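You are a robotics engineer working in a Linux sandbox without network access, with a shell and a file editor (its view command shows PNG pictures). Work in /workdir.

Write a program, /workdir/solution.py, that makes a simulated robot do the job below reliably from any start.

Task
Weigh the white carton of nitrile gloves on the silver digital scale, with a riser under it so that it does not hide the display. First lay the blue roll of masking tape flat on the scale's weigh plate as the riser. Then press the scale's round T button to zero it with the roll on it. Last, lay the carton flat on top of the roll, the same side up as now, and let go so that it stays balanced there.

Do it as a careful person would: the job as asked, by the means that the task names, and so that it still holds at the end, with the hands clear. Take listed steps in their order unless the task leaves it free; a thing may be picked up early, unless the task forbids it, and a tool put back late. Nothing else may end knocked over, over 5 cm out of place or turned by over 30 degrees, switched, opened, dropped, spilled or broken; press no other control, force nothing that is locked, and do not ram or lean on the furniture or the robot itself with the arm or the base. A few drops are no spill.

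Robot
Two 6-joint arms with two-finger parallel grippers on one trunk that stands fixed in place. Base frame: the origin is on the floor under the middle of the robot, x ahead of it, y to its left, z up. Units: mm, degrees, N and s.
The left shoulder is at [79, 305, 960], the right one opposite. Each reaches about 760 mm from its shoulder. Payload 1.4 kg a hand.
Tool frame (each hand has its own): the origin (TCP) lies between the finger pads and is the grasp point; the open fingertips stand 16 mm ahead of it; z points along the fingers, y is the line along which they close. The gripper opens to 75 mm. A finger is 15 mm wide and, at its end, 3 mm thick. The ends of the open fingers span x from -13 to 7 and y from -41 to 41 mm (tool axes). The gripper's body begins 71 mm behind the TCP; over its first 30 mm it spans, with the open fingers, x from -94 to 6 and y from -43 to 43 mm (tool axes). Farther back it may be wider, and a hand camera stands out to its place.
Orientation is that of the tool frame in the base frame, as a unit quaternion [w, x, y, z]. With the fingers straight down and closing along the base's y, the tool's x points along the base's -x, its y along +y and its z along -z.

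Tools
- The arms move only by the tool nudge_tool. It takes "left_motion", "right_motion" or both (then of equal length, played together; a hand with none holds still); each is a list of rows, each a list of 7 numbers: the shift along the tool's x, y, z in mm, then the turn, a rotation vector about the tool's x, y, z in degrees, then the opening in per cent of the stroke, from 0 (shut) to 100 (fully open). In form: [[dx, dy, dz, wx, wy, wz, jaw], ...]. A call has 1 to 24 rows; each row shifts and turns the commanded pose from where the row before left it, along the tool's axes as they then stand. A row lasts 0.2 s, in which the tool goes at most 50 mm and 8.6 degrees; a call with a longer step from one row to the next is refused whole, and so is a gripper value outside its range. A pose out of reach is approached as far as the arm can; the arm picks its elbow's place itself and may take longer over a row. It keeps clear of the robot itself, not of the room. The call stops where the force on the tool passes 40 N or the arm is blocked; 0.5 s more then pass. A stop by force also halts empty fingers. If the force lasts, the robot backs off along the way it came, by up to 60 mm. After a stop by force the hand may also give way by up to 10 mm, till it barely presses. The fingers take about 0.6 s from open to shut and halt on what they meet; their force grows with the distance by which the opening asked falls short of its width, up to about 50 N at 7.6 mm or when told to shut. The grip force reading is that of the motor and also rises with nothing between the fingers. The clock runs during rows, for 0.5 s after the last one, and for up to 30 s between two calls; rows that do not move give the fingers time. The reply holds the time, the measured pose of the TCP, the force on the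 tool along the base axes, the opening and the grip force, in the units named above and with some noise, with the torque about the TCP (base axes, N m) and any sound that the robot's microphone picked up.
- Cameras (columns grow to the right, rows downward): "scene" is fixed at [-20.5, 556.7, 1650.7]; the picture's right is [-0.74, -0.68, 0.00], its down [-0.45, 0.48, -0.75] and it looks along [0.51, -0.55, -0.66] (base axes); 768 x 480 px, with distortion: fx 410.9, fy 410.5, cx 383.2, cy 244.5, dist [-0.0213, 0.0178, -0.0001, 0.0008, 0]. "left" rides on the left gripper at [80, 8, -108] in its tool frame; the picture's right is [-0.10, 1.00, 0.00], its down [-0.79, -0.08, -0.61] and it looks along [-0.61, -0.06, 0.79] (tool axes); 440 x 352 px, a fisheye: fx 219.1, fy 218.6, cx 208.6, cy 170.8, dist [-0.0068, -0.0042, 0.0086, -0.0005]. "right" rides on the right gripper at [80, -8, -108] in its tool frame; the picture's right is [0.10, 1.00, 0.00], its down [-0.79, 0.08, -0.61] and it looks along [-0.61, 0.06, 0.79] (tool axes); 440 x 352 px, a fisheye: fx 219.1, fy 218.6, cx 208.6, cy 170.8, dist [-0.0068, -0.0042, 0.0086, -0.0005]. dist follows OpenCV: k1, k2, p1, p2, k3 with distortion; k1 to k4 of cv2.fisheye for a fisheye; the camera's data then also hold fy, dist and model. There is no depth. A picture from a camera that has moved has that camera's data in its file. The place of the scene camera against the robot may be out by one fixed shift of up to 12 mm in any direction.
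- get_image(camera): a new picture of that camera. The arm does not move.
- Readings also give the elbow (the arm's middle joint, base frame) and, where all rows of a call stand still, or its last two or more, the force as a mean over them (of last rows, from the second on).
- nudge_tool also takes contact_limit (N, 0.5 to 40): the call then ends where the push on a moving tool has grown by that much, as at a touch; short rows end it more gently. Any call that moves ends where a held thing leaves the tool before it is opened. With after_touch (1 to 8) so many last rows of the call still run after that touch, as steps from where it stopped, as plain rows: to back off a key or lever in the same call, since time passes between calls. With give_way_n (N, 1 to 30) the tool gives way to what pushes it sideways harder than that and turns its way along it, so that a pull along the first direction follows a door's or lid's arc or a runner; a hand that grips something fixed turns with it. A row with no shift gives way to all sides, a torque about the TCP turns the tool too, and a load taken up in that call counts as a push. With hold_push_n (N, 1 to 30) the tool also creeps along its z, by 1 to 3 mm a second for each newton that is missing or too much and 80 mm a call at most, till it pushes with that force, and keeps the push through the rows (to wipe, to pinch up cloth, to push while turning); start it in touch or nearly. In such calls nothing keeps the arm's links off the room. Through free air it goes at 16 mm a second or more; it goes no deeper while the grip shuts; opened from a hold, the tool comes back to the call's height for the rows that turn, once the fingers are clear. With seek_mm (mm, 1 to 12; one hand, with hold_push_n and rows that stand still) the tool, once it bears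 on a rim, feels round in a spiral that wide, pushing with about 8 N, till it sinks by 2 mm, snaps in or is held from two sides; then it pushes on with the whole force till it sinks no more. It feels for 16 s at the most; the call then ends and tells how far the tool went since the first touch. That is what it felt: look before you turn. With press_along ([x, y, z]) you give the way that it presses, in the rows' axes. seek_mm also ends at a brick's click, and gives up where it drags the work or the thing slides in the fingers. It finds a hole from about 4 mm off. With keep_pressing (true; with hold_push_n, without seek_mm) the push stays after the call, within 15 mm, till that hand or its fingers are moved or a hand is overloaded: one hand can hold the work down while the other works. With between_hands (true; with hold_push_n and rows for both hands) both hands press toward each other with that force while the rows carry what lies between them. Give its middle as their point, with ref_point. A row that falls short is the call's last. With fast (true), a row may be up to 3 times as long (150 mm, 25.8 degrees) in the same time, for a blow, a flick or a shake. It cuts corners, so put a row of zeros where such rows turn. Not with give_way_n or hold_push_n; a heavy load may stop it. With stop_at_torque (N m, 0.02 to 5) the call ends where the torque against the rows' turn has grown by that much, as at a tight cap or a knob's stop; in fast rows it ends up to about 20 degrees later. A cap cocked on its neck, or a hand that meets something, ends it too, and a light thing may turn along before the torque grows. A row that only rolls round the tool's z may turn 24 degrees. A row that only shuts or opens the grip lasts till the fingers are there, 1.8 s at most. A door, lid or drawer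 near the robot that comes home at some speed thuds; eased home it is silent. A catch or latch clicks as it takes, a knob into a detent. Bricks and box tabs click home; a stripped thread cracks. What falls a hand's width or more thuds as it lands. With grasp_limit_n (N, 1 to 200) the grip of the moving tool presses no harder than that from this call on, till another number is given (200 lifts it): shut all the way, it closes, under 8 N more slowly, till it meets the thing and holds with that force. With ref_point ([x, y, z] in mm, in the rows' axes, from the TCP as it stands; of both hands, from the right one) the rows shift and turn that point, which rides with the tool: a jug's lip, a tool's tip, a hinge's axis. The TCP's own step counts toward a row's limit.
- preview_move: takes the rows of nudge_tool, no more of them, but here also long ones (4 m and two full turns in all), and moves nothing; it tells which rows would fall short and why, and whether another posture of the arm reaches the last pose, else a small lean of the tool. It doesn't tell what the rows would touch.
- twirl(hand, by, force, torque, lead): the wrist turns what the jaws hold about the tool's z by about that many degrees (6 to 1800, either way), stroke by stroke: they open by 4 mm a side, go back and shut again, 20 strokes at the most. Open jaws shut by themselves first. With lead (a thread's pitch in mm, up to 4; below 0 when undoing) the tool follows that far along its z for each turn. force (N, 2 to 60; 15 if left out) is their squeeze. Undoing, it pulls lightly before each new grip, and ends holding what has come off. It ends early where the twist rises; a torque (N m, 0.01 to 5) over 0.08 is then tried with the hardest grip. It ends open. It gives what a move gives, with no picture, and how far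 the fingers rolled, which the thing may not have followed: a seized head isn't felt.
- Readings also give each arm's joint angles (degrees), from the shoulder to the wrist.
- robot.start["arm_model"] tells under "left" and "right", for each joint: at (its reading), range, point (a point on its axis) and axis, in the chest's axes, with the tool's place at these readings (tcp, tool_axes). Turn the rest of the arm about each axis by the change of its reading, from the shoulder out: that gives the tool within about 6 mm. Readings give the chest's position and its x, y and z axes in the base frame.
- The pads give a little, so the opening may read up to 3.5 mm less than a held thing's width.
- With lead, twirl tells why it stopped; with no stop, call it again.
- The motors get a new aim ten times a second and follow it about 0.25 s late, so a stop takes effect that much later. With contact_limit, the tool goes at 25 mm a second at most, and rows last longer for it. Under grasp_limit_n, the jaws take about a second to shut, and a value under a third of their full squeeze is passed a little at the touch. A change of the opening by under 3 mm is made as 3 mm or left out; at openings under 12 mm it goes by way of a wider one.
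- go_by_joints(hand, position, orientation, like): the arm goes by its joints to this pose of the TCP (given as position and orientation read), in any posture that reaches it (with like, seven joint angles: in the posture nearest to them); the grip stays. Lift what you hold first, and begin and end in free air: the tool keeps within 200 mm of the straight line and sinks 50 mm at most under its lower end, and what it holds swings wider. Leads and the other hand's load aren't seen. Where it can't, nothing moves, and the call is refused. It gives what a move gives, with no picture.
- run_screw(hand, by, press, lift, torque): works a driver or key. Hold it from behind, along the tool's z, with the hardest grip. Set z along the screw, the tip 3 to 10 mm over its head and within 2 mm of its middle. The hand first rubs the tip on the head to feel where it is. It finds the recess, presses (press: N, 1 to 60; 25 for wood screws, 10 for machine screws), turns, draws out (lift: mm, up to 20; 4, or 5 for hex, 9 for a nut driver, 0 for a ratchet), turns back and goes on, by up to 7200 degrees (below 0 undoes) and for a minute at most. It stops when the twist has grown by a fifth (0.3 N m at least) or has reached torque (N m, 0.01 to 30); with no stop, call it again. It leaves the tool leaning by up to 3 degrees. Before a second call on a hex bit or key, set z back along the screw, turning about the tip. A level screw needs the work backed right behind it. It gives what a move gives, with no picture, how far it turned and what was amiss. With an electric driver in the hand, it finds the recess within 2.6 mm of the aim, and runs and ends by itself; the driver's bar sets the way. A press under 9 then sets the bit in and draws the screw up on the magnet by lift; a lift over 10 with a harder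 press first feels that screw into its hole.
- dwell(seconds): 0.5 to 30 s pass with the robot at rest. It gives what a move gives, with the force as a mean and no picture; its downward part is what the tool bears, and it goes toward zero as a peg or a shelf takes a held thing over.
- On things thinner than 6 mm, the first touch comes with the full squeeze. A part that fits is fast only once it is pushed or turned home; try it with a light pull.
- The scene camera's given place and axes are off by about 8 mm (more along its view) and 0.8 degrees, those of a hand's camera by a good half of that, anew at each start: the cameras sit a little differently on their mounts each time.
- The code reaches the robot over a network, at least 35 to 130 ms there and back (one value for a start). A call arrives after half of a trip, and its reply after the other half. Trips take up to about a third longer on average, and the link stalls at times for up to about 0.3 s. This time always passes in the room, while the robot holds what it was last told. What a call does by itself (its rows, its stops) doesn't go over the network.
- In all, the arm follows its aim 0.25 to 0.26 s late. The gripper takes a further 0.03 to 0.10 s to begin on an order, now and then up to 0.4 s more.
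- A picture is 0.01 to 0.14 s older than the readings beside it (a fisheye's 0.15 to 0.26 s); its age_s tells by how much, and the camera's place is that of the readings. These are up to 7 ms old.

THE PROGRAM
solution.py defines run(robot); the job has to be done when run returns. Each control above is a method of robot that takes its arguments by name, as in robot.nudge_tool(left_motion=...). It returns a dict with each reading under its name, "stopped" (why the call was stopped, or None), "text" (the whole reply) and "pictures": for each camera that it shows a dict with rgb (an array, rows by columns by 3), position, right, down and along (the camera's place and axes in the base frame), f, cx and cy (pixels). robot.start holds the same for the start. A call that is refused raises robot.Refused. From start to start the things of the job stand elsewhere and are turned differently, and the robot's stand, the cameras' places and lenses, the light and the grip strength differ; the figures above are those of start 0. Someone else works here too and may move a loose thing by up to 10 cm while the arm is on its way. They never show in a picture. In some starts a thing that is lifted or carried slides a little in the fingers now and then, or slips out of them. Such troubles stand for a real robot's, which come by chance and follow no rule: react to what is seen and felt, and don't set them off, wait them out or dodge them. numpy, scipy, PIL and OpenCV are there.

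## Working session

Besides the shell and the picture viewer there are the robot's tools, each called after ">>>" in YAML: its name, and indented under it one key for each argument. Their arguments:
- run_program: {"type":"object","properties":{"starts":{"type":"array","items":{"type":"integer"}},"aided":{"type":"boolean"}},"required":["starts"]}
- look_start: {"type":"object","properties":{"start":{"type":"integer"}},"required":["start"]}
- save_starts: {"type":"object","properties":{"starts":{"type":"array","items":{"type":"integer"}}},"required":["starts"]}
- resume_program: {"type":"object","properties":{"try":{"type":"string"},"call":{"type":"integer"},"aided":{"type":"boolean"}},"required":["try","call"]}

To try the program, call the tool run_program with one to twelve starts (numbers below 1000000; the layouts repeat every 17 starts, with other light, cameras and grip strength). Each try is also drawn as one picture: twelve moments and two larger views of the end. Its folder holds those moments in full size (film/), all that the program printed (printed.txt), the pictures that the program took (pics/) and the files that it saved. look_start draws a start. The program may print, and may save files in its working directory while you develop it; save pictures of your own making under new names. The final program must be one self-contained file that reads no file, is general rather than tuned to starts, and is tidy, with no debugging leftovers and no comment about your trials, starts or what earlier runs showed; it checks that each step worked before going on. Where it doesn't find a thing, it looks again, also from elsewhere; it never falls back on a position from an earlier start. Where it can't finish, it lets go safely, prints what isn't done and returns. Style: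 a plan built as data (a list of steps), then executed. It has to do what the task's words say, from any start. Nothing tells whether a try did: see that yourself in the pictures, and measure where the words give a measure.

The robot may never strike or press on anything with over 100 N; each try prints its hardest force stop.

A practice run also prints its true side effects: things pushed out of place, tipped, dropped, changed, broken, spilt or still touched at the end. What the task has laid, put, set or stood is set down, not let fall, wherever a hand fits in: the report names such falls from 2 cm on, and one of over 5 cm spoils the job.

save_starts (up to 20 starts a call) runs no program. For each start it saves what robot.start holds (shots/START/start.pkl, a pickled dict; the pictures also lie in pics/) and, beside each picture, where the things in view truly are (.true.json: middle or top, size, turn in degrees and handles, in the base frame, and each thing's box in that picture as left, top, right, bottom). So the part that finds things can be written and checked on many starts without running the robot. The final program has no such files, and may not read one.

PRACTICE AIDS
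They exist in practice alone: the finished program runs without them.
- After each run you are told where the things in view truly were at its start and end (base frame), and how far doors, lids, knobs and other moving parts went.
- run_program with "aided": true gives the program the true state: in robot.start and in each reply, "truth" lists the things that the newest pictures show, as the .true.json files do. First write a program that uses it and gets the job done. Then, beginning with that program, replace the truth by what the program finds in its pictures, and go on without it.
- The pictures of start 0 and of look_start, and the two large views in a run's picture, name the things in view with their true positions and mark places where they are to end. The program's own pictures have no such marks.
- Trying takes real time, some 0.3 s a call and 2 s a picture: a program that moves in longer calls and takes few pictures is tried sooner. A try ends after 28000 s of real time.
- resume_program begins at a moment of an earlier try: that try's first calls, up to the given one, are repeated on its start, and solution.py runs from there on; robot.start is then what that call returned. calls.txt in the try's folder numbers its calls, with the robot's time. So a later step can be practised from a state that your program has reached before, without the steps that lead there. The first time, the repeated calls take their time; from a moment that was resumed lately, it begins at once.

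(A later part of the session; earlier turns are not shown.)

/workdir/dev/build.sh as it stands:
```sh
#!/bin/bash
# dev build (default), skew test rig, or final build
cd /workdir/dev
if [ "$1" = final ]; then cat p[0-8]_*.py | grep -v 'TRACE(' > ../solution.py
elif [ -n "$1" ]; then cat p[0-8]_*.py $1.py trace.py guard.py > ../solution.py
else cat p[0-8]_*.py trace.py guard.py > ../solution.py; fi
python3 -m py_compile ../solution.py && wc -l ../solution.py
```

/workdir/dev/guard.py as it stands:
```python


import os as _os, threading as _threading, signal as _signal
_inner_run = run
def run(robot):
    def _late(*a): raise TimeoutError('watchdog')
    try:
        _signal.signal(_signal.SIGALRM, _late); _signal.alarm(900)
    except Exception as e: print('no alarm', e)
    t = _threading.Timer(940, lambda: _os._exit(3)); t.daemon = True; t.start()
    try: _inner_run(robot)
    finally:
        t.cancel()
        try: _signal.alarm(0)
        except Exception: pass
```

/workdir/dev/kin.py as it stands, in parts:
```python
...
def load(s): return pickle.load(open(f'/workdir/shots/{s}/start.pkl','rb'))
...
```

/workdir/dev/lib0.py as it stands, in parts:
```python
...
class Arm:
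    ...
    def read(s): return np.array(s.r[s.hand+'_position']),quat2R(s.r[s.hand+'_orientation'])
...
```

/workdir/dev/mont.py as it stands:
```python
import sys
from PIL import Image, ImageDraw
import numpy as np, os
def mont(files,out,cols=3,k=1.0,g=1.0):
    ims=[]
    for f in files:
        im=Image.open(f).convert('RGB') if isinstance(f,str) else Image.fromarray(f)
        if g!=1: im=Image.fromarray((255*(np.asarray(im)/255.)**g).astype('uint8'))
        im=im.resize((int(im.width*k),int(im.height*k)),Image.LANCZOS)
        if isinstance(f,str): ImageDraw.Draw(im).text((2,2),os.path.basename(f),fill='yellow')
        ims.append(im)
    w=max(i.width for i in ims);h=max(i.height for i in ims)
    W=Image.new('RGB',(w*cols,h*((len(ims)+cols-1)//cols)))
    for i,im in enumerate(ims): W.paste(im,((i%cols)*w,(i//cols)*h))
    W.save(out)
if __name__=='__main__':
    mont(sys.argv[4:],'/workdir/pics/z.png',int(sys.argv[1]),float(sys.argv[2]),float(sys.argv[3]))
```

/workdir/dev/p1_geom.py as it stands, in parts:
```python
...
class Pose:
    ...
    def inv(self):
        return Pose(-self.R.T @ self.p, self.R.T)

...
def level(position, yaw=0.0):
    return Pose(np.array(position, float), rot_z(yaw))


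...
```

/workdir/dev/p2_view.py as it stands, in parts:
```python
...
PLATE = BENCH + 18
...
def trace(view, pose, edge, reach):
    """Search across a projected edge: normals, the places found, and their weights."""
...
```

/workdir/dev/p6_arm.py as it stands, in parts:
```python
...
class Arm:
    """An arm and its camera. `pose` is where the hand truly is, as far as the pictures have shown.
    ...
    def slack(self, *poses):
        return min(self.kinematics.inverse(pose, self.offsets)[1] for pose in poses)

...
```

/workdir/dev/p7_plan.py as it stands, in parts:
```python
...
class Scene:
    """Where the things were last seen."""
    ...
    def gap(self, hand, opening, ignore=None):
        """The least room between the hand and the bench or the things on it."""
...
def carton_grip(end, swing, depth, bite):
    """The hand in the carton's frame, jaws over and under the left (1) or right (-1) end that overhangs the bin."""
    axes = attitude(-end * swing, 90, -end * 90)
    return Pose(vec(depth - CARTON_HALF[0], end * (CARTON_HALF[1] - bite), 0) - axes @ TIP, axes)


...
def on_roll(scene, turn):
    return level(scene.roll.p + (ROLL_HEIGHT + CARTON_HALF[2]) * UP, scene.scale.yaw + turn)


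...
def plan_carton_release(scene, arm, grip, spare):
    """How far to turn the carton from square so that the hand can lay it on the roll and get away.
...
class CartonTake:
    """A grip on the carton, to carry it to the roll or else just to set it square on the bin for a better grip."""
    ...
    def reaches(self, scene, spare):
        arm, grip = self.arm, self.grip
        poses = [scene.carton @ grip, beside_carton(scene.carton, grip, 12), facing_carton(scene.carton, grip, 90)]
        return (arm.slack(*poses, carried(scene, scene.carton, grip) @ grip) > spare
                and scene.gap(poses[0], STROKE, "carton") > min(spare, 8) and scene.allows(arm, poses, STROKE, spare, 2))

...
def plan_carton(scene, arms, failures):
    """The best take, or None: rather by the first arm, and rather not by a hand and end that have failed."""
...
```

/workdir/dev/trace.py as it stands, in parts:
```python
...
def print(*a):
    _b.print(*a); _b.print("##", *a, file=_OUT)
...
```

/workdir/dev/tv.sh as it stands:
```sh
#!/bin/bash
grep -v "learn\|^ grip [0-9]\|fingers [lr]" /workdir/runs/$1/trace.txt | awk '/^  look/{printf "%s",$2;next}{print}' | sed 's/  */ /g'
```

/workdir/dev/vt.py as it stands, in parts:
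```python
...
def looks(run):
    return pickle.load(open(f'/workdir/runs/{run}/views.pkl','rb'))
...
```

>>> run_program:
  starts: [34,36,38,41]

```text
start 34: the program ran to its end; ended at 419 s after 235 calls; force stops 0; side effects: none; picture: runs/023_start34/film.png
truly, at the start (base frame, mm): masking tape middle [620.0, 244.0, 952.0], turned 101.0 degrees; digital scale pan top [588.0, 70.0, 958.0], turned -90.0 degrees; digital scale tare button middle [484.0, 15.0, 959.0], slid to -0.0 (shut 0.0, open 2.0); box of nitrile gloves middle [590.0, -220.0, 1098.0], turned -90.0 degrees; bolt middle [502.0, -253.0, 953.0], turned 75.0 degrees; bolt middle [516.0, -253.0, 958.0], turned 82.0 degrees; bolt middle [529.0, -253.0, 953.0], turned 95.0 degrees; bolt middle [537.0, -249.0, 961.0], turned 78.0 degrees; bolt middle [497.0, -188.0, 953.0], turned -109.0 degrees; bolt middle [562.0, -252.0, 953.0], turned 66.0 degrees; bolt middle [516.0, -191.0, 960.0], turned -96.0 degrees; bolt middle [572.0, -255.0, 958.0], turned 86.0 degrees; bolt middle [528.0, -187.0, 953.0], turned -94.0 degrees; bolt middle [538.0, -188.0, 960.0], turned -97.0 degrees; bolt middle [560.0, -187.0, 953.0], turned -70.0 degrees; bolt middle [575.0, -186.0, 956.0], turned -89.0 degrees
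truly, at the end (base frame, mm): masking tape middle [585.0, 68.0, 970.0], turned 87.0 degrees; digital scale pan top [588.0, 70.0, 958.0], turned -90.0 degrees; digital scale tare button middle [484.0, 15.0, 959.0], slid to -0.0 (shut 0.0, open 2.0); box of nitrile gloves middle [593.0, -224.0, 1098.0], turned -90.0 degrees; bolt middle [502.0, -253.0, 953.0], turned 75.0 degrees; bolt middle [516.0, -253.0, 958.0], turned 83.0 degrees; bolt middle [529.0, -253.0, 953.0], turned 95.0 degrees; bolt middle [537.0, -249.0, 961.0], turned 78.0 degrees; bolt middle [497.0, -188.0, 953.0], turned -108.0 degrees; bolt middle [561.0, -252.0, 953.0], turned 66.0 degrees; bolt middle [515.0, -191.0, 959.0], turned -96.0 degrees; bolt middle [573.0, -255.0, 958.0], turned 85.0 degrees; bolt middle [528.0, -187.0, 953.0], turned -95.0 degrees; bolt middle [538.0, -189.0, 960.0], turned -97.0 degrees; bolt middle [560.0, -187.0, 953.0], turned -70.0 degrees; parts bin middle [590.0, -220.0, 1002.0], turned -90.0 degrees
truly, parts that move: digital scale tare button slides from 0 (shut) to 2 (open) mm: -0 at the start, -0 to 2 on the way, -0 at the end
RIG [-32.  -3.   0.] 11 right
While trying to lay the carton on the roll: no grip on the carton is within reach.
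This has not worked yet: lay the carton on the roll.
While trying to lay the carton on the roll: no grip on the carton is within reach.
This has not worked yet: lay the carton on the roll.
While trying to lay the carton on the roll: no grip on the carton is within reach.
This has not worked yet: lay the carton on the roll.
While trying to lay the carton on the roll: no grip on the carton is within reach.
This has not worked yet: lay the carton on the roll.
While trying to lay the carton on the roll: no grip on the carton is within reach.
This has not worked yet: lay the carton on the roll.
Not done: lay the carton on the roll; take the hands clear.

start 36: the program ran to its end; ended at 443 s after 309 calls; force stops 0; side effects: none; picture: runs/023_start36/film.png
truly, at the start (base frame, mm): masking tape middle [572.0, 141.0, 952.0], turned -157.0 degrees; digital scale pan top [588.0, -40.0, 958.0], turned -90.0 degrees; digital scale tare button middle [484.0, -95.0, 959.0], slid to -0.0 (shut 0.0, open 2.0); box of nitrile gloves middle [590.0, -270.0, 1098.0], turned -90.0 degrees; bolt middle [516.0, -303.0, 958.0], turned 82.0 degrees; bolt middle [529.0, -303.0, 953.0], turned 95.0 degrees; bolt middle [537.0, -299.0, 961.0], turned 78.0 degrees; bolt middle [516.0, -241.0, 960.0], turned -96.0 degrees; bolt middle [562.0, -302.0, 953.0], turned 66.0 degrees; bolt middle [528.0, -237.0, 953.0], turned -94.0 degrees; bolt middle [572.0, -305.0, 958.0], turned 86.0 degrees; bolt middle [538.0, -238.0, 960.0], turned -97.0 degrees; bolt middle [560.0, -237.0, 953.0], turned -70.0 degrees; bolt middle [592.0, -303.0, 953.0], turned 86.0 degrees; bolt middle [575.0, -236.0, 956.0], turned -89.0 degrees; bolt middle [606.0, -302.0, 953.0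], turned 97.0 degrees
truly, at the end (base frame, mm): masking tape middle [590.0, -39.0, 970.0], turned -157.0 degrees; digital scale pan top [588.0, -40.0, 958.0], turned -90.0 degrees; digital scale tare button middle [484.0, -95.0, 959.0], slid to -0.0 (shut 0.0, open 2.0); box of nitrile gloves middle [588.0, -38.0, 1016.0], turned -92.0 degrees; bolt middle [516.0, -303.0, 958.0], turned 83.0 degrees; bolt middle [529.0, -303.0, 953.0], turned 95.0 degrees; bolt middle [537.0, -298.0, 961.0], turned 78.0 degrees; bolt middle [515.0, -241.0, 959.0], turned -96.0 degrees; bolt middle [561.0, -302.0, 953.0], turned 66.0 degrees; bolt middle [528.0, -237.0, 953.0], turned -95.0 degrees; bolt middle [573.0, -305.0, 958.0], turned 84.0 degrees; bolt middle [538.0, -239.0, 960.0], turned -97.0 degrees; bolt middle [591.0, -303.0, 953.0], turned 86.0 degrees; bolt middle [560.0, -237.0, 953.0], turned -71.0 degrees; parts bin middle [590.0, -270.0, 1002.0], turned -90.0 degrees; bolt middle [575.0, -236.0, 956.0], turned -89.0 degrees
truly, parts that move: digital scale tare button slides from 0 (shut) to 2 (open) mm: -0 at the start, -0 to 2 on the way, -0 at the end
RIG [ 21. -13.   0.] 0 right
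While trying to lay the carton on the roll: the roll has shifted.
This has not worked yet: lay the carton on the roll.
Done: the carton lies on the roll on the zeroed scale.

start 38: the program ran to its end; ended at 272 s after 186 calls; force stops 0; side effects: none; picture: runs/023_start38/film.png
truly, at the start (base frame, mm): masking tape middle [608.0, 220.0, 952.0], turned 80.0 degrees; digital scale pan top [538.0, -18.0, 958.0], turned -90.0 degrees; digital scale tare button middle [434.0, -73.0, 959.0], slid to -0.0 (shut 0.0, open 2.0); box of nitrile gloves middle [540.0, -320.0, 1098.0], turned -90.0 degrees; bolt middle [466.0, -353.0, 958.0], turned 82.0 degrees; bolt middle [487.0, -349.0, 961.0], turned 78.0 degrees; bolt middle [466.0, -291.0, 960.0], turned -96.0 degrees; bolt middle [512.0, -352.0, 953.0], turned 66.0 degrees; bolt middle [478.0, -287.0, 953.0], turned -94.0 degrees; bolt middle [522.0, -355.0, 958.0], turned 86.0 degrees; bolt middle [488.0, -288.0, 960.0], turned -97.0 degrees; bolt middle [542.0, -353.0, 953.0], turned 86.0 degrees; bolt middle [510.0, -287.0, 953.0], turned -70.0 degrees; parts bin middle [540.0, -320.0, 1002.0], turned -90.0 degrees; bolt middle [556.0, -352.0, 953.0], turned 97.0 degrees; bolt middle [525.0, -286.0, 956.0], turned -89.0 degrees
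truly, at the end (base frame, mm): masking tape middle [532.0, -14.0, 970.0], turned 55.0 degrees; digital scale pan top [538.0, -18.0, 958.0], turned -90.0 degrees; digital scale tare button middle [434.0, -73.0, 959.0], slid to -0.0 (shut 0.0, open 2.0); box of nitrile gloves middle [532.0, -16.0, 1016.0], turned -88.0 degrees; bolt middle [487.0, -349.0, 961.0], turned 78.0 degrees; bolt middle [465.0, -291.0, 959.0], turned -96.0 degrees; bolt middle [511.0, -352.0, 953.0], turned 66.0 degrees; bolt middle [478.0, -287.0, 953.0], turned -95.0 degrees; bolt middle [488.0, -289.0, 960.0], turned -97.0 degrees; bolt middle [523.0, -355.0, 958.0], turned 85.0 degrees; bolt middle [510.0, -287.0, 953.0], turned -70.0 degrees; bolt middle [541.0, -353.0, 953.0], turned 86.0 degrees; parts bin middle [540.0, -320.0, 1002.0], turned -90.0 degrees; bolt middle [525.0, -286.0, 956.0], turned -89.0 degrees; bolt middle [556.0, -352.0, 953.0], turned 97.0 degrees; bolt middle [539.0, -287.0, 953.0], turned -104.0 degrees
truly, parts that move: digital scale tare button slides from 0 (shut) to 2 (open) mm: -0 at the start, -0 to 2 on the way, -0 at the end
RIG [  8. -17.   0.] 2 right
Done: the carton lies on the roll on the zeroed scale.

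start 41: the program ran to its end; ended at 244 s after 180 calls; force stops 0; side effects: none; picture: runs/023_start41/film.png
truly, at the start (base frame, mm): masking tape middle [590.0, 191.0, 952.0], turned 9.0 degrees; digital scale pan top [526.0, -10.0, 958.0], turned -90.0 degrees; digital scale tare button middle [422.0, -65.0, 959.0], slid to -0.0 (shut 0.0, open 2.0); box of nitrile gloves middle [590.0, -270.0, 1098.0], turned -90.0 degrees; bolt middle [502.0, -303.0, 953.0], turned 75.0 degrees; bolt middle [497.0, -238.0, 953.0], turned -109.0 degrees; bolt middle [516.0, -241.0, 960.0], turned -96.0 degrees; bolt middle [528.0, -237.0, 953.0], turned -94.0 degrees; bolt middle [538.0, -238.0, 960.0], turned -97.0 degrees; bolt middle [560.0, -237.0, 953.0], turned -70.0 degrees; bolt middle [575.0, -236.0, 956.0], turned -89.0 degrees; parts bin middle [590.0, -270.0, 1002.0], turned -90.0 degrees; bolt middle [589.0, -237.0, 953.0], turned -105.0 degrees; digital scale middle [508.0, -10.0, 949.0], turned -90.0 degrees
truly, at the end (base frame, mm): masking tape middle [527.0, -7.0, 970.0], turned -7.0 degrees; digital scale pan top [526.0, -10.0, 958.0], turned -90.0 degrees; digital scale tare button middle [422.0, -65.0, 959.0], slid to -0.0 (shut 0.0, open 2.0); box of nitrile gloves middle [530.0, -6.0, 1016.0], turned -95.0 degrees; bolt middle [502.0, -302.0, 953.0], turned 75.0 degrees; bolt middle [497.0, -237.0, 953.0], turned -108.0 degrees; bolt middle [516.0, -241.0, 959.0], turned -96.0 degrees; bolt middle [528.0, -237.0, 953.0], turned -95.0 degrees; bolt middle [538.0, -238.0, 960.0], turned -97.0 degrees; bolt middle [560.0, -237.0, 953.0], turned -70.0 degrees; parts bin middle [591.0, -270.0, 1002.0], turned -90.0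 degrees; bolt middle [576.0, -236.0, 956.0], turned -89.0 degrees; bolt middle [589.0, -237.0, 953.0], turned -104.0 degrees; bolt middle [600.0, -239.0, 959.0], turned -112.0 degrees; bolt middle [623.0, -237.0, 953.0], turned -87.0 degrees; bolt middle [648.0, -238.0, 953.0], turned -110.0 degrees
truly, parts that move: digital scale tare button slides from 0 (shut) to 2 (open) mm: -0 at the start, -0 to 1.9 on the way, -0 at the end
While trying to zero the scale with its T button: the roll has shifted.
This has not worked yet: zero the scale with its T button.
RIG [ 25. -17.   0.] -3 right
Done: the carton lies on the roll on the zeroed scale.
```

```bash
cd /workdir/dev; ./build.sh; python3 ev.py 023 | cut -c1-1500;  ./tv.sh 023_start34 | sed -n '/STEP lay the carton/,$p' | cut -c1-140 | grep -v "miss\|^ t[0-9]* .*w75" | head -70
```

```text
1775 ../solution.py
023_start34 roll jump [-98.   7.] | t80 err [ -6.9   4.5 -10.5] | no scale@scale | w[30]click |  0.] 11 right | carton jump [ 39. -11.] | carton jump [-40.  11.] | carton jump [36. -1.] | shift [-33.89 -3.5 0] 10.82 | right [14. 88. 0] -20 True | shift [-33.92 -3.53 0] 10.79 | shift [-33.89 -3.58 0] 10.75 | shift [2.9 -4.11 0] 0.05 | None | carton jump [ 32. -14.] | None | lay the carton on the roll: no grip on the carton is within reach. | carton jump [-32. -16.] | shift [2.93 -4.03 0] 0.12 | None | carton jump [30. 13.] | None | lay the carton on the roll: no grip on the carton is within reach. | carton jump [-29. -16.] | shift [2.92 -4.01 0] 0.11 | None | carton jump [28. 16.] | None | lay the carton on the roll: no grip on the carton is within reach. | carton jump [-30. -18.] | shift [2.92 -4.02 0] 0.13 | None | carton jump [29. 18.] | None | lay the carton on the roll: no grip on the carton is within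 reach. | carton jump [-29. -19.] | shift [2.93 -4.02 0] 0.11 | None | carton jump [30. 18.] | None | lay the carton on the roll: no grip on the carton is within reach. | e carton on the roll; take the hands clear.
023_start36 no scale@the | no scale@scale, | scale jump [-30. -28.] | no roll@roll | roll slid [3.0, -3.4, 1.6] [-7.1, -6.8, 0.0] q0.77 | t56 err [-0.1  1.6 15.1] | t76 err [ -3.6   4.6 -12.7] | w[29, 29]click |  0.] 0 right | shift [21.38 -13.03 0] -1.16 | right [ 14. -84.  0] 25 True | shift [21.33 -13.06 0] -1.2 | shift [21.37 -13.02 0] -1.17 | right [14. 88. 0] -15 False | roll jump [50. 23.] | lay the carton on the roll: the roll has shifted. | scale jump [50. 26.] | no roll@roll | w[30, 31]click | left [14. 88. 0] -20 False | scale jump [-47. -20.] | roll jump [-48. -25.] | left [14. 88. 0] -20 False | carton jump [-34. -29.] | carton jump [35. 30.] | carton jump [-32. -26.] | carton slid [-8.5, -2.1, 0.3] [-0.2, -0.4, -3.0] q0.98
023_start38 w[28, 29]click |  0.] 2 right | shift [6.65 -16.42 0] 2.98 | right [ 4. -84.  0] 15 True | shift [6.66 -16.47 0] 2.92 | shift [6.65 -16.4 0] 3.0 | right [14. 84. 0] -10 False
023_start41 no scale@scale | roll jump [-57.  13.] | zero the scale with its T button: the roll has shifted. | w[28, 28]click |  0.] -3 right | shift [20.27 -14.59 0] -1.29 | right [-26. -84.  0] 25 False | shift [20.26 -14.62 0] -1.3 | shift [20.24 -14.62 0] -1.31
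STEP lay the carton on the roll real 136
## RIG [-32. -3. 0.] 11 right
 t90 l [301 397 1030] err [0.1 -0.7 4.6] [0.2 -0.3 0.4] sl34 w0.0 
 found carton [592 -215.8 1098.5] [-0.6 -0.3 -0.2] q0.94
 shift [0 -0.02 0] 0.0
#16 found carton [631.4 -227.2 1082.6] [-0.6 2.1 -4.4] q0.98
 found carton [591.6 -216 1099] [-0.7 -0.2 -0.2] q0.93
 shift [-0.03 -0.06 0] -0.04
#17 found carton [627.4 -217.4 1095.3] [-0.7 1.2 -2.5] q0.99
#18 found carton [623.3 -209.3 1098.2] [-0.4 0.6 -1.6] q0.98
#19 found carton [624.2 -209.8 1097.2] [-0.3 0.7 -2.6] q0.98
#20 found carton [621.9 -210.5 1098.2] [-0 0.3 -3.2] q0.98
#21 found carton [620.7 -210.7 1098.2] [0 0.3 -3.6] q0.98
#22 held carton [620.8 -209.5 1095.3] moved [-1.3 1.2 -2.1] [-0.1 2 1.2] q0.97 w 64.2
 t119 r [608 -306 1158] err [2.7 -0.8 -0] [-0.1 -0.5 -0.3] sl29 w64.2 
 t122 r [593 -309 1158] err [-2.1 0.3 1.9] [-0.1 -0.1 -0] sl29 w64.2 
 t126 r [593 -309 1108] err [0.1 -0.3 1.9] [-0 -0.3 -0] sl29 w64.2 
 t129 r [593 -309 1095] err [-0.7 -0.6 2.9] [0.1 -0.3 0.2] sl29 w64.0 
 t131 r [593 -309 1099] err [0 0 0] [0 0 0] sl28 w64.0 relax 
 found carton [558.3 -218.9 1098] [-0.6 -0.4 10.6] q0.95
 shift [-33.89 -3.5 0] 10.82
 grip plan ('right', array([14., 88., 0.]), -20, True)
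 found carton [558.1 -219.1 1098.3] [-0.6 -0.4 10.6] q0.95
 shift [-33.92 -3.53 0] 10.79
#23 found carton [565 -237.1 1092.5] [1.9 1.5 8.4] q0.99
 found carton [557.9 -219.3 1098.7] [-0.7 -0.4 10.5] q0.95
 shift [-33.89 -3.58 0] 10.75
#24 found carton [563.3 -234.1 1097.1] [0.9 1.6 7.7] q0.99
#25 found carton [557.2 -227.9 1100.1] [0.5 0.5 7.1] q0.98
#26 found carton [558 -227 1097.4] [0.3 0.4 7.1] q0.98
#27 found carton [559 -225 1097.7] [0.2 0.6 7.2] q0.98
#28 found carton [559.3 -224.4 1097.4] [0.2 0.6 6.6] q0.98
#29 held carton [559.5 -224.9 1096.3] moved [0.4 -0.8 -1.1] [0.2 1.5 -0.4] q0.98 w 64.2
 t174 r [549 -125 1136] err [0.4 -0.3 -3.9] [-0.8 0.7 -0] sl26 w64.2 
 t178 r [601 -123 1136] err [-3 0.1 3.4] [0.4 -0.3 -0.4] sl25 w64.2 
 t181 r [601 -123 1108] err [-1 -0.8 0.4] [-0.2 0 -0.3] sl25 w64.2 
 t185 r [601 -123 1095] err [-0.5 -0.2 1.8] [0.3 -0.2 -0.1] sl25 w64.2 
 t187 r [600 -123 1097] err [0 0 0] [0 0 0] sl25 w64.2 relax 
 found carton [594.3 -220.3 1099.4] [-0.7 -0.3 -0.2] q0.94
 shift [2.9 -4.11 0] 0.05
 grip plan None
#30 found carton [625.9 -234.2 1088.4] [-4.5 0.9 -1.2] q0.95
 grip plan None
#31 found carton [625.8 -222.3 1095.9] [-2.9 0.4 -0.6] q0.95
 grip plan None
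#32 found carton [625.5 -212.7 1097.6] [-2 0.4 0.4] q0.95
 grip plan None
#33 found carton [625 -210.1 1098] [-1.6 0.2 0.4] q0.95
 grip plan None
#34 found carton [624.5 -207.9 1098.3] [-1.3 0.3 0.6] q0.95
 grip plan None
#35 found carton [625.1 -205 1097.5] [-1.1 0.6 1.2] q0.95
 grip plan None
#36 found carton [626.3 -203.7 1098.3] [-0.6 -0.3 1.8] q0.95
## While trying to lay the carton on the roll: no grip on the carton is within reach.
## This has not worked yet: lay the carton on the roll.
STEP lay the carton on the roll real 382
 found carton [594.7 -219.9 1098.7] [-0.6 -0.3 -0.1] q0.94
 shift [2.93 -4.03 0] 0.12
 grip plan None
#37 found carton [624.5 -206.6 1098.4] [-0.8 0.3 0.9] q0.95
 grip plan None
#38 found carton [623.7 -203.7 1098] [-0.9 0.3 0.8] q0.95
 grip plan None
#39 found carton [624.4 -204 1098.2] [-1 0.5 0.9] q0.95
 grip plan None
#40 found carton [625.3 -202.3 1096.7] [-0.5 0.8 1.4] q0.95
 grip plan None
#41 found carton [625.8 -201.8 1098.8] [-0.4 -0.3 1.6] q0.95
 grip plan None
```

```bash
cd /workdir/dev; ./tv.sh 023_start34 | sed -n '1,/STEP lay the carton/p' | grep "found" | tail -4; python3 - <<'E'
from vt import *
class R: pass
r=R();r.start=load(34);arms=[Arm(r,h,dict(r.start)) for h in('left','right')]
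Ls=looks('023_start34')
for a in arms: a.offsets=[L for L in Ls if L['hand']==a.hand][-1]['offsets'];print(a.offsets.round(1))
import re
txt=open('/workdir/runs/023_start34/trace.txt').read()
sc_=[float(x) for x in re.findall(r'found scale \[(.*?)\]',txt)[-1].split()];ro=[float(x) for x in re.findall(r'found roll \[(.*?)\]',txt)[-1].split()]
scale=level([*sc_[:2],PLATE]);carton=level([594.3,-220.3,1098]);b=carton@level([2.9,-4.11,0]).inv()
sc=Scene(level([*ro[:2],PLATE]),scale,carton,level([*b.p[:2],1002.5]))
print(plan_carton(sc,arms,[]))
for a in arms:
  for end in(1,-1):
    for bite in (24,19):
        g=carton_grip(end,20,75,bite);t=CartonTake(a,g,False)
        print(a.hand,end,bite,t.reaches(sc,7),round(a.slack(carton@g)),round(sc.gap(carton@g,75,'carton'),1),plan_carton_release(sc,a,g,7),round(a.slack(on_roll(sc,0)@g)),round(sc.gap(on_roll(sc,0)@g,75,'carton'),1))
E
```

```text
 found scale NONE
 found roll [612.1 60.7 989.3] [-2.6 -4.1 0] q1.00
 found scale [583 78.5 934.2] [1.2 2.1 0.6] q0.66
 found roll [589 69 944.4] [-0.5 1.5 -0] q1.00
[-0.   0.7  0.8 -0.7  0.4  1.7]
[-0.   0.4 -0.6 -3.4 -4.9  1.2]
CartonTake(arm=<vt.Arm object at 0x7fb5d1ea9a90>, grip=Pose(p=array([1.35905907e+00, 1.00550171e+02, 1.40834382e-15]), R=array([[-3.42020143e-01, -3.65968843e-17,  9.39692621e-01],
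       [-9.39692621e-01,  7.84822717e-17, -3.42020143e-01],
       [-6.12323400e-17, -1.00000000e+00, -6.12323400e-17]])), squaring=False)
left 1 24 False 30 4.4 (0.0, 0) 30 7.2
left 1 19 True 30 8.8 (0.0, 0) 30 10.7
left -1 24 False -219 8.8 (4.0, -20) 21 -17.3
left -1 19 False -223 8.8 (4.0, -20) 21 -21.2
right 1 24 False 27 4.4 (inf, None) -76 7.2
right 1 19 True 27 8.8 (inf, None) -80 10.7
right -1 24 True 29 8.8 (4.0, -20) 29 -17.3
right -1 19 True 29 8.8 (4.0, -20) 29 -21.2
```

```bash
cd /workdir/dev; ls; wc -l p*.py; cat p0_head.py p1_geom.py p2_view.py
```

```text
bt.py
build.sh
bv.py
cam.py
cartonposes.pkl
e1.py
e2.py
e3.py
ed.py
ev.py
guard.py
heldcheck.py
kin.py
lib0.py
lib1.py
mock.py
mont.py
oc.py
old_p2.txt
old_p4.txt
old_p8.txt
p0_head.py
p1_geom.py
p2_view.py
p3_roll.py
p4_scale.py
p5_carton.py
p6_arm.py
p7_plan.py
p8_job.py
pt.py
reach.py
scalerep.py
scaletest.py
scenetest.py
side0.npy
sideT.npy
skew.py
sv.py
t1.py
t2.py
t3.py
t4.py
t5.py
t6.py
tex1.py
tex2.py
trace.py
tv.sh
v1.py
v2.py
v3.py
v4.py
v5.py
v6.py
v7.py
v8.py
v9.py
vt.py
words.txt
x1.py
x2.py
x3.py
x4.py
x5.py
x6.py
x7.py
xlib.py
y1.py
y2.py
y3.py
y4.py
y5.py
    4 p0_head.py
  142 p1_geom.py
  210 p2_view.py
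   41 p3_roll.py
   89 p4_scale.py
  119 p5_carton.py
  227 p6_arm.py
  288 p7_plan.py
  598 p8_job.py
   18 pt.py
 1736 total
"""Weigh the glove carton: roll of tape onto the scale, press T, carton onto the roll.

Units are mm, degrees and N. Poses are in the robot's base frame unless named otherwise.
"""
import math
from dataclasses import dataclass, replace
from itertools import product
from typing import Callable

import cv2
import numpy as np
from scipy import ndimage
from scipy.spatial.transform import Rotation

UP = np.array([0.0, 0.0, 1.0])


# ---------------------------------------------------------------- geometry

def vec(*values):
    return np.array(values, float)


def unit(v):
    return v / np.linalg.norm(v, axis=-1, keepdims=True)


def rot(rotvec):
    """Rotation matrix of a rotation vector in degrees."""
    return cv2.Rodrigues(np.radians(np.asarray(rotvec, float)))[0]


def rotvec(matrix):
    return np.degrees(Rotation.from_matrix(matrix).as_rotvec())


def rot_z(angle):
    return rot([0, 0, angle])


def heading(v):
    return math.degrees(math.atan2(v[1], v[0]))


def wrap(angle, period=360):
    return (angle + period / 2) % period - period / 2


def angle_about(axis, a, b):
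    """Turn about the axis that takes direction a towards direction b."""
    a, b = a - axis * (a @ axis), b - axis * (b @ axis)
    return math.degrees(math.atan2(axis @ np.cross(a, b), a @ b))


def turn_between(a, b):
    """Smallest rotation that takes unit vector a to unit vector b."""
    axis = np.cross(a, b)
    sine = np.linalg.norm(axis)
    return rot(axis / max(sine, 1e-9) * math.degrees(math.atan2(sine, a @ b)))


def flat_distance(a, b):
    return math.hypot(a[0] - b[0], a[1] - b[1])


@dataclass
class Pose:
    p: np.ndarray
    R: np.ndarray

    def __matmul__(self, other):
        return Pose(self.p + self.R @ other.p, self.R @ other.R)

    def __call__(self, points):
        return np.asarray(points, float) @ self.R.T + self.p

    def inv(self):
        return Pose(-self.R.T @ self.p, self.R.T)

    def shifted(self, shift):
        return Pose(self.p + shift, self.R)

    def turned(self, turn, pivot):
        return Pose(pivot + turn @ (self.p - pivot), turn @ self.R)

    @property
    def yaw(self):
        return heading(self.R[:, 0])


def level(position, yaw=0.0):
    return Pose(np.array(position, float), rot_z(yaw))


def attitude(azimuth, tilt, roll=0.0):
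    """Tool axes with the fingers tilted from straight down towards the azimuth."""
    return rot_z(azimuth) @ rot([0, -tilt, 0]) @ np.diag([-1.0, 1.0, -1.0]) @ rot_z(roll)


class Kinematics:
    """One arm: a turning base, three joints that pitch in one plane, wrist yaw and wrist roll."""

    JOINTS = [0, 1, 3, 4, 5, 6]

    def __init__(self, start, hand):
        model = start["arm_model"][hand]
        chest = Pose(vec(*start["chest position"]), np.array(start["chest axes"], float).T)
        self.rest = vec(*model["at"])[self.JOINTS]
        self.range = np.array(model["range"], float)[self.JOINTS]
        self.points = chest(model["point"])[self.JOINTS]
        self.axes = unit(np.array(model["axis"], float)[self.JOINTS] @ chest.R.T)
        self.tool = chest @ Pose(vec(*model["tcp"]), rot(rotvec(np.array(model["tool_axes"], float).T)))
        self.base = self.points[0]
        wrist = self.points[5] + self.axes[5] * ((self.points[4] - self.points[5]) @ self.axes[5])
        self.wrist = self.tool.inv()(wrist)
        self.ahead = np.cross(self.axes[1], UP)
        # In the arm's plane a point is the complex number reach + i * height.
        chain = [complex((p - self.base) @ self.ahead, p[2]) for p in (*self.points[1:4], wrist)]
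        self.shoulder, self.links = chain[0], np.diff(chain)

    def forward(self, joints):
        pose = level([0, 0, 0])
        for point, axis, angle in zip(self.points, self.axes, joints - self.rest):
            turn = rot(axis * angle)
            pose = pose @ Pose(point - turn @ point, turn)
        return pose @ self.tool

    def inverse(self, pose, offsets=0.0):
        """Joint angles, and the slack: degrees from their readings to a limit, or mm to full stretch."""
        wrist = pose(self.wrist)
        ahead = unit((wrist - self.base) * [1, 1, 0])
        last = complex(pose.R[:, 2] @ ahead, pose.R[2, 2])
        upper, fore, short = np.abs(self.links)
        span = complex((wrist - self.base) @ ahead, wrist[2]) - short * last / max(abs(last), 1e-9) - self.shoulder
        lift = math.acos(np.clip((upper ** 2 + abs(span) ** 2 - fore ** 2) / (2 * upper * abs(span)), -1, 1))
        first = upper * np.exp(1j * (np.angle(span) + lift))
        pitch = -np.angle(np.array([first, span - first, last]) / self.links, deg=True)
        change = [angle_about(self.axes[0], self.ahead, ahead), *wrap(np.diff(pitch, prepend=0))]
        left = (rot(self.axes[0] * change[0]) @ rot(self.axes[1] * pitch[2])).T @ pose.R @ self.tool.R.T
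        change.append(angle_about(self.axes[4], self.axes[5], left @ self.axes[5]))
        left = rot(self.axes[4] * change[4]).T @ left
        change.append(angle_about(self.axes[5], self.axes[4], left @ self.axes[4]))
        joints = self.rest + change
        joints[5] = wrap(joints[5])
        room = np.minimum(joints - offsets - self.range[:, 0], self.range[:, 1] - joints + offsets)
        return joints, min(room.min(), upper + fore - abs(span))


# ---------------------------------------------------------------- the things and the gripper

BENCH = 940.0

# The roll's frame lies in the middle of its lower face.
ROLL_RADIUS, ROLL_BLUE_FROM, ROLL_WALL, ROLL_HEIGHT = 56.0, 41.0, 47.0, 25.0

# The scale's frame lies in the middle of its weigh plate, with x away from the display.
PLATE = BENCH + 18
SCALE_MIDDLE, SCALE_HALF, SCALE_CORNER = vec(-18, 0, 0), vec(110, 85), 18.0
DISPLAY, DISPLAY_HALF = vec(-104, 0, 0), vec(12.5, 29)
BUTTON, BUTTON_RADIUS = vec(-104, -55, 2), 9.0

# The carton's frame lies in its middle, with x away from the printed side that faces the robot.
CARTON_HALF = vec(61, 107.5, 33)
BIN_HALF = vec(117.5, 75, 62.5)
CARTON_ON_BIN = BENCH + 2 * BIN_HALF[2] + CARTON_HALF[2]

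WEIGHTS = {"roll": 1.0, "carton": 4.2}

# A finger in the tool frame, y counted outward from its pad.
FINGER_BACK = np.array([[7, 3, 16], [7, 6.3, -6], [7, 16, -32], [7, 24.5, -52], [7, 24.5, -65]])
FINGER_PAD = np.array([[-4, 0, 15], [-22, 0, -9], [-35, 0, -30], [-44, 0, -46], [-52, 0, -60]], float)
FINGER_FLANK = np.array([[-13, 3, 16], [-24, 6.3, -6], [-48, 16, -32], [-80, 24.5, -52], [-94, 24.5, -65]])
STROKE = 75.0


def polyline(corners, spacing):
    corners = np.asarray(corners, float)
    run = np.r_[0, np.cumsum(np.linalg.norm(np.diff(corners, axis=0), axis=1))]
    at = np.linspace(0, run[-1], max(2, round(run[-1] / spacing) + 1))
    return np.column_stack([np.interp(at, run, axis) for axis in corners.T])


def arc(centre, radius, first=0.0, last=355.0, count=60):
    angles = np.radians(np.linspace(first, last, count))
    return centre + radius * np.column_stack([np.cos(angles), np.sin(angles), 0 * angles])


def finger(points, side, opening):
    return (points + [0, opening / 2, 0]) * [1, side, 1]


# ---------------------------------------------------------------- pictures

def camera_pose(picture):
    axes = np.array([picture["right"], picture["down"], picture["along"]], float).T
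    return Pose(vec(*picture["position"]), rot(rotvec(axes)))


class View:
    """A picture, the place it was taken from, and which of its pixels show the room."""

    def __init__(self, picture, pose, doubt=(25.0, 1.0)):
        self.pose, self.doubt = pose, doubt
        self.focal, self.centre = vec(picture["f"], picture["fy"]), vec(picture["cx"], picture["cy"])
        self.dist, self.fisheye = picture["dist"], picture["model"] == "fisheye"
        red, green, blue = cv2.split(np.asarray(picture["rgb"], np.float32))
        self.red = red
        self.light = np.log((red + green + blue) / 3 + 12)
        self.blue = (blue - red) / (blue + red + 30)
        self.green = (2 * green - red - blue) / (2 * green + red + blue + 60)
        self.clear = np.zeros_like(red)
        self.clear[1:-1, 1:-1] = 1
        if self.fisheye:
            rows, columns = np.indices(red.shape)
            self.clear[np.hypot(columns - self.centre[0], rows - self.centre[1]) > 240] = 0

    def project(self, points):
        x, y, z = np.moveaxis(self.pose.inv()(points), -1, 0)
        off = np.hypot(x, y) + 1e-9
        angle = np.minimum(np.arctan2(off, z), 1.4 if self.fisheye else 1.1)
        if self.fisheye:
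            radius = angle * np.polyval([*self.dist[::-1], 1], angle ** 2)
            return np.stack([x, y], -1) * (radius / off)[..., None] * self.focal + self.centre
        k1, k2, p1, p2, k3 = self.dist
        x, y, square = x * np.tan(angle) / off, y * np.tan(angle) / off, np.tan(angle) ** 2
        gain = np.polyval([k3, k2, k1, 1], square) + 2 * (p1 * y + p2 * x)
        return np.stack([x * gain + p2 * square, y * gain + p1 * square], -1) * self.focal + self.centre

    def hide(self, points, margin=5):
        """Leave out what lies behind the convex body with these corners."""
        hull = cv2.convexHull(np.round(self.project(points)).astype(np.int32))
        cv2.fillConvexPoly(self.clear, hull, 0)
        cv2.polylines(self.clear, [hull], True, 0, 2 * margin)

    def sample(self, image, points):
        """The image's values at points in space, and whether the points are in sight."""
        pixels = self.project(points)
        return pick(image, pixels), pick(self.clear, pixels) > 0.99

    def rectify(self, image, frame, half, cell):
        """A square-on picture of the frame's xy plane, x along its columns and y along its rows."""
        x, y = grid(half, cell)
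        values, seen = self.sample(image, frame(np.stack([x, y, 0 * x], -1)))
        return halved(values), np.float32(halved(seen) > 0.99)

    def span(self, point, size):
        """How many pixels a thing of this size covers at that point."""
        return size * self.focal[0] / np.linalg.norm(point - self.pose.p)

    def at_height(self, point, height):
        """Where the line of sight to the point passes this height."""
        return self.pose.p + (point - self.pose.p) * (height - self.pose.p[2]) / (point[2] - self.pose.p[2])

    def height_doubt(self, point):
        return math.hypot(self.doubt[0], math.radians(self.doubt[1]) * flat_distance(point, self.pose.p))


def grid(half, cell):
    """Sample points, two by two to a cell, of a rectangle about the origin."""
    return np.meshgrid(*((np.arange(-2 * n, 2 * n + 2) - 0.5) * cell / 2 for n in np.round(vec(*half) / cell)))


def halved(image):
    return cv2.resize(np.float32(image), None, fx=0.5, fy=0.5, interpolation=cv2.INTER_AREA)


def pick(image, pixels):
    grid = np.float32(pixels).reshape(-1, pixels.shape[-2], 2)
    return cv2.remap(image, grid, None, cv2.INTER_LINEAR).reshape(pixels.shape[:-1])


def blur(image, sigma, weight=None):
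    if weight is None:
        return cv2.GaussianBlur(image, (0, 0), sigma)
    return blur(image * weight, sigma) / (blur(weight, sigma) + 1e-6)


def peaks(score, frame, cell, count, apart):
    """The places of the highest local maxima of a rectified picture, with their scores."""
    tops = np.argwhere((score == ndimage.maximum_filter(score, 2 * round(apart / cell) + 1)) & (score > 0))
    tops = sorted(tops, key=lambda top: -score[tuple(top)])[:count]
    middle = (np.array(score.shape) - 1) / 2
    return [(frame([*((top - middle) * cell)[::-1], 0]), float(score[tuple(top)])) for top in tops]


@dataclass
class Sighting:
    pose: Pose
    covariance: np.ndarray
    quality: float


@dataclass
class Edge:
    """A line on a thing. Across it one of the images changes by about 1: upward to its left, if `signed`."""
    images: list
    points: np.ndarray
    signed: bool = True


def twisted(pose, twist):
    return Pose(pose.p + twist[:3], rot(twist[3:]) @ pose.R)


def jacobian(function, at, step=0.2):
    """The function's value and its slopes."""
    slopes = [(function(at + e) - function(at - e)) / (2 * step) for e in step * np.eye(len(at))]
    return function(at), np.column_stack(slopes)


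def trace(view, pose, edge, reach):
    """Search across a projected edge: normals, the places found, and their weights."""
    pixels = view.project(pose(edge.points))
    along = unit(np.gradient(pixels, axis=0) + 1e-9)
    normals = np.column_stack([along[:, 1], -along[:, 0]])
    offsets = np.arange(-reach - 1, reach + 1.01, 0.25)
    across = pixels[:, None] + offsets[:, None] * normals[:, None]
    profiles = ndimage.gaussian_filter([pick(image, across) for image in edge.images], (0, 0.7, 1.5), mode="nearest")
    rises = profiles[..., 8:] - profiles[..., :-8]
    rise = rises.max(axis=0) if edge.signed else np.linalg.norm(rises, axis=0)
    offsets = offsets[4:-4]
    best = np.argmax(rise * np.exp(-0.5 * (offsets / (1.2 * reach)) ** 2), axis=1)
    around = np.abs(offsets - offsets[best, None]) <= 1
    strength = np.max(rise * around, axis=1)
    crest = around * np.maximum(rise - 0.7 * strength[:, None], 0) + 1e-9 * around
    found = pixels + normals * (crest @ offsets / crest.sum(axis=1))[:, None]
    seen = (pick(view.clear, found[:, None] + normals[:, None] * [[-2], [0], [2]]) > 0.99).all(axis=1)
    return normals, found, np.clip(strength, 0, 1) ** 2 * seen, seen


def fit_edges(view, guess, doubt, edges_at, reaches):
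    """Move a thing's pose, within `doubt` (three shifts, three turns), till its edges meet the picture's."""
    twist, prior = np.zeros(6), np.diag(1 / np.square(doubt))
    for reach in reaches:
        pose = twisted(guess, twist)
        edges = edges_at(view, pose)
        points = np.vstack([edge.points for edge in edges])
        normals, found, weights, seen = map(np.concatenate, zip(*(trace(view, pose, e, reach) for e in edges)))
        for _ in range(4):
            miss, slope = jacobian(
                lambda t: np.sum((view.project(twisted(guess, t)(points)) - found) * normals, axis=1), twist)
            trust = weights / (1 + (miss / (0.35 * reach)) ** 2)
            weighted = slope.T * trust / (0.5 * reach) ** 2
            information = weighted @ slope + prior
            twist = twist - np.linalg.solve(information, weighted @ miss + prior @ twist)
    quality = np.sum(weights * (np.abs(miss) < 1)) / max(seen.sum(), 0.45 * len(seen))
    return Sighting(twisted(guess, twist), np.linalg.inv(information), float(quality))


def level_doubt(view, point, turn):
    shift = 2 * view.height_doubt(point) + 30
    return vec(shift, shift, view.height_doubt(point), view.doubt[1], view.doubt[1], turn)


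def narrowing(first, last=2.0):
    return [*np.geomspace(max(first, last), last, 4), last]
```

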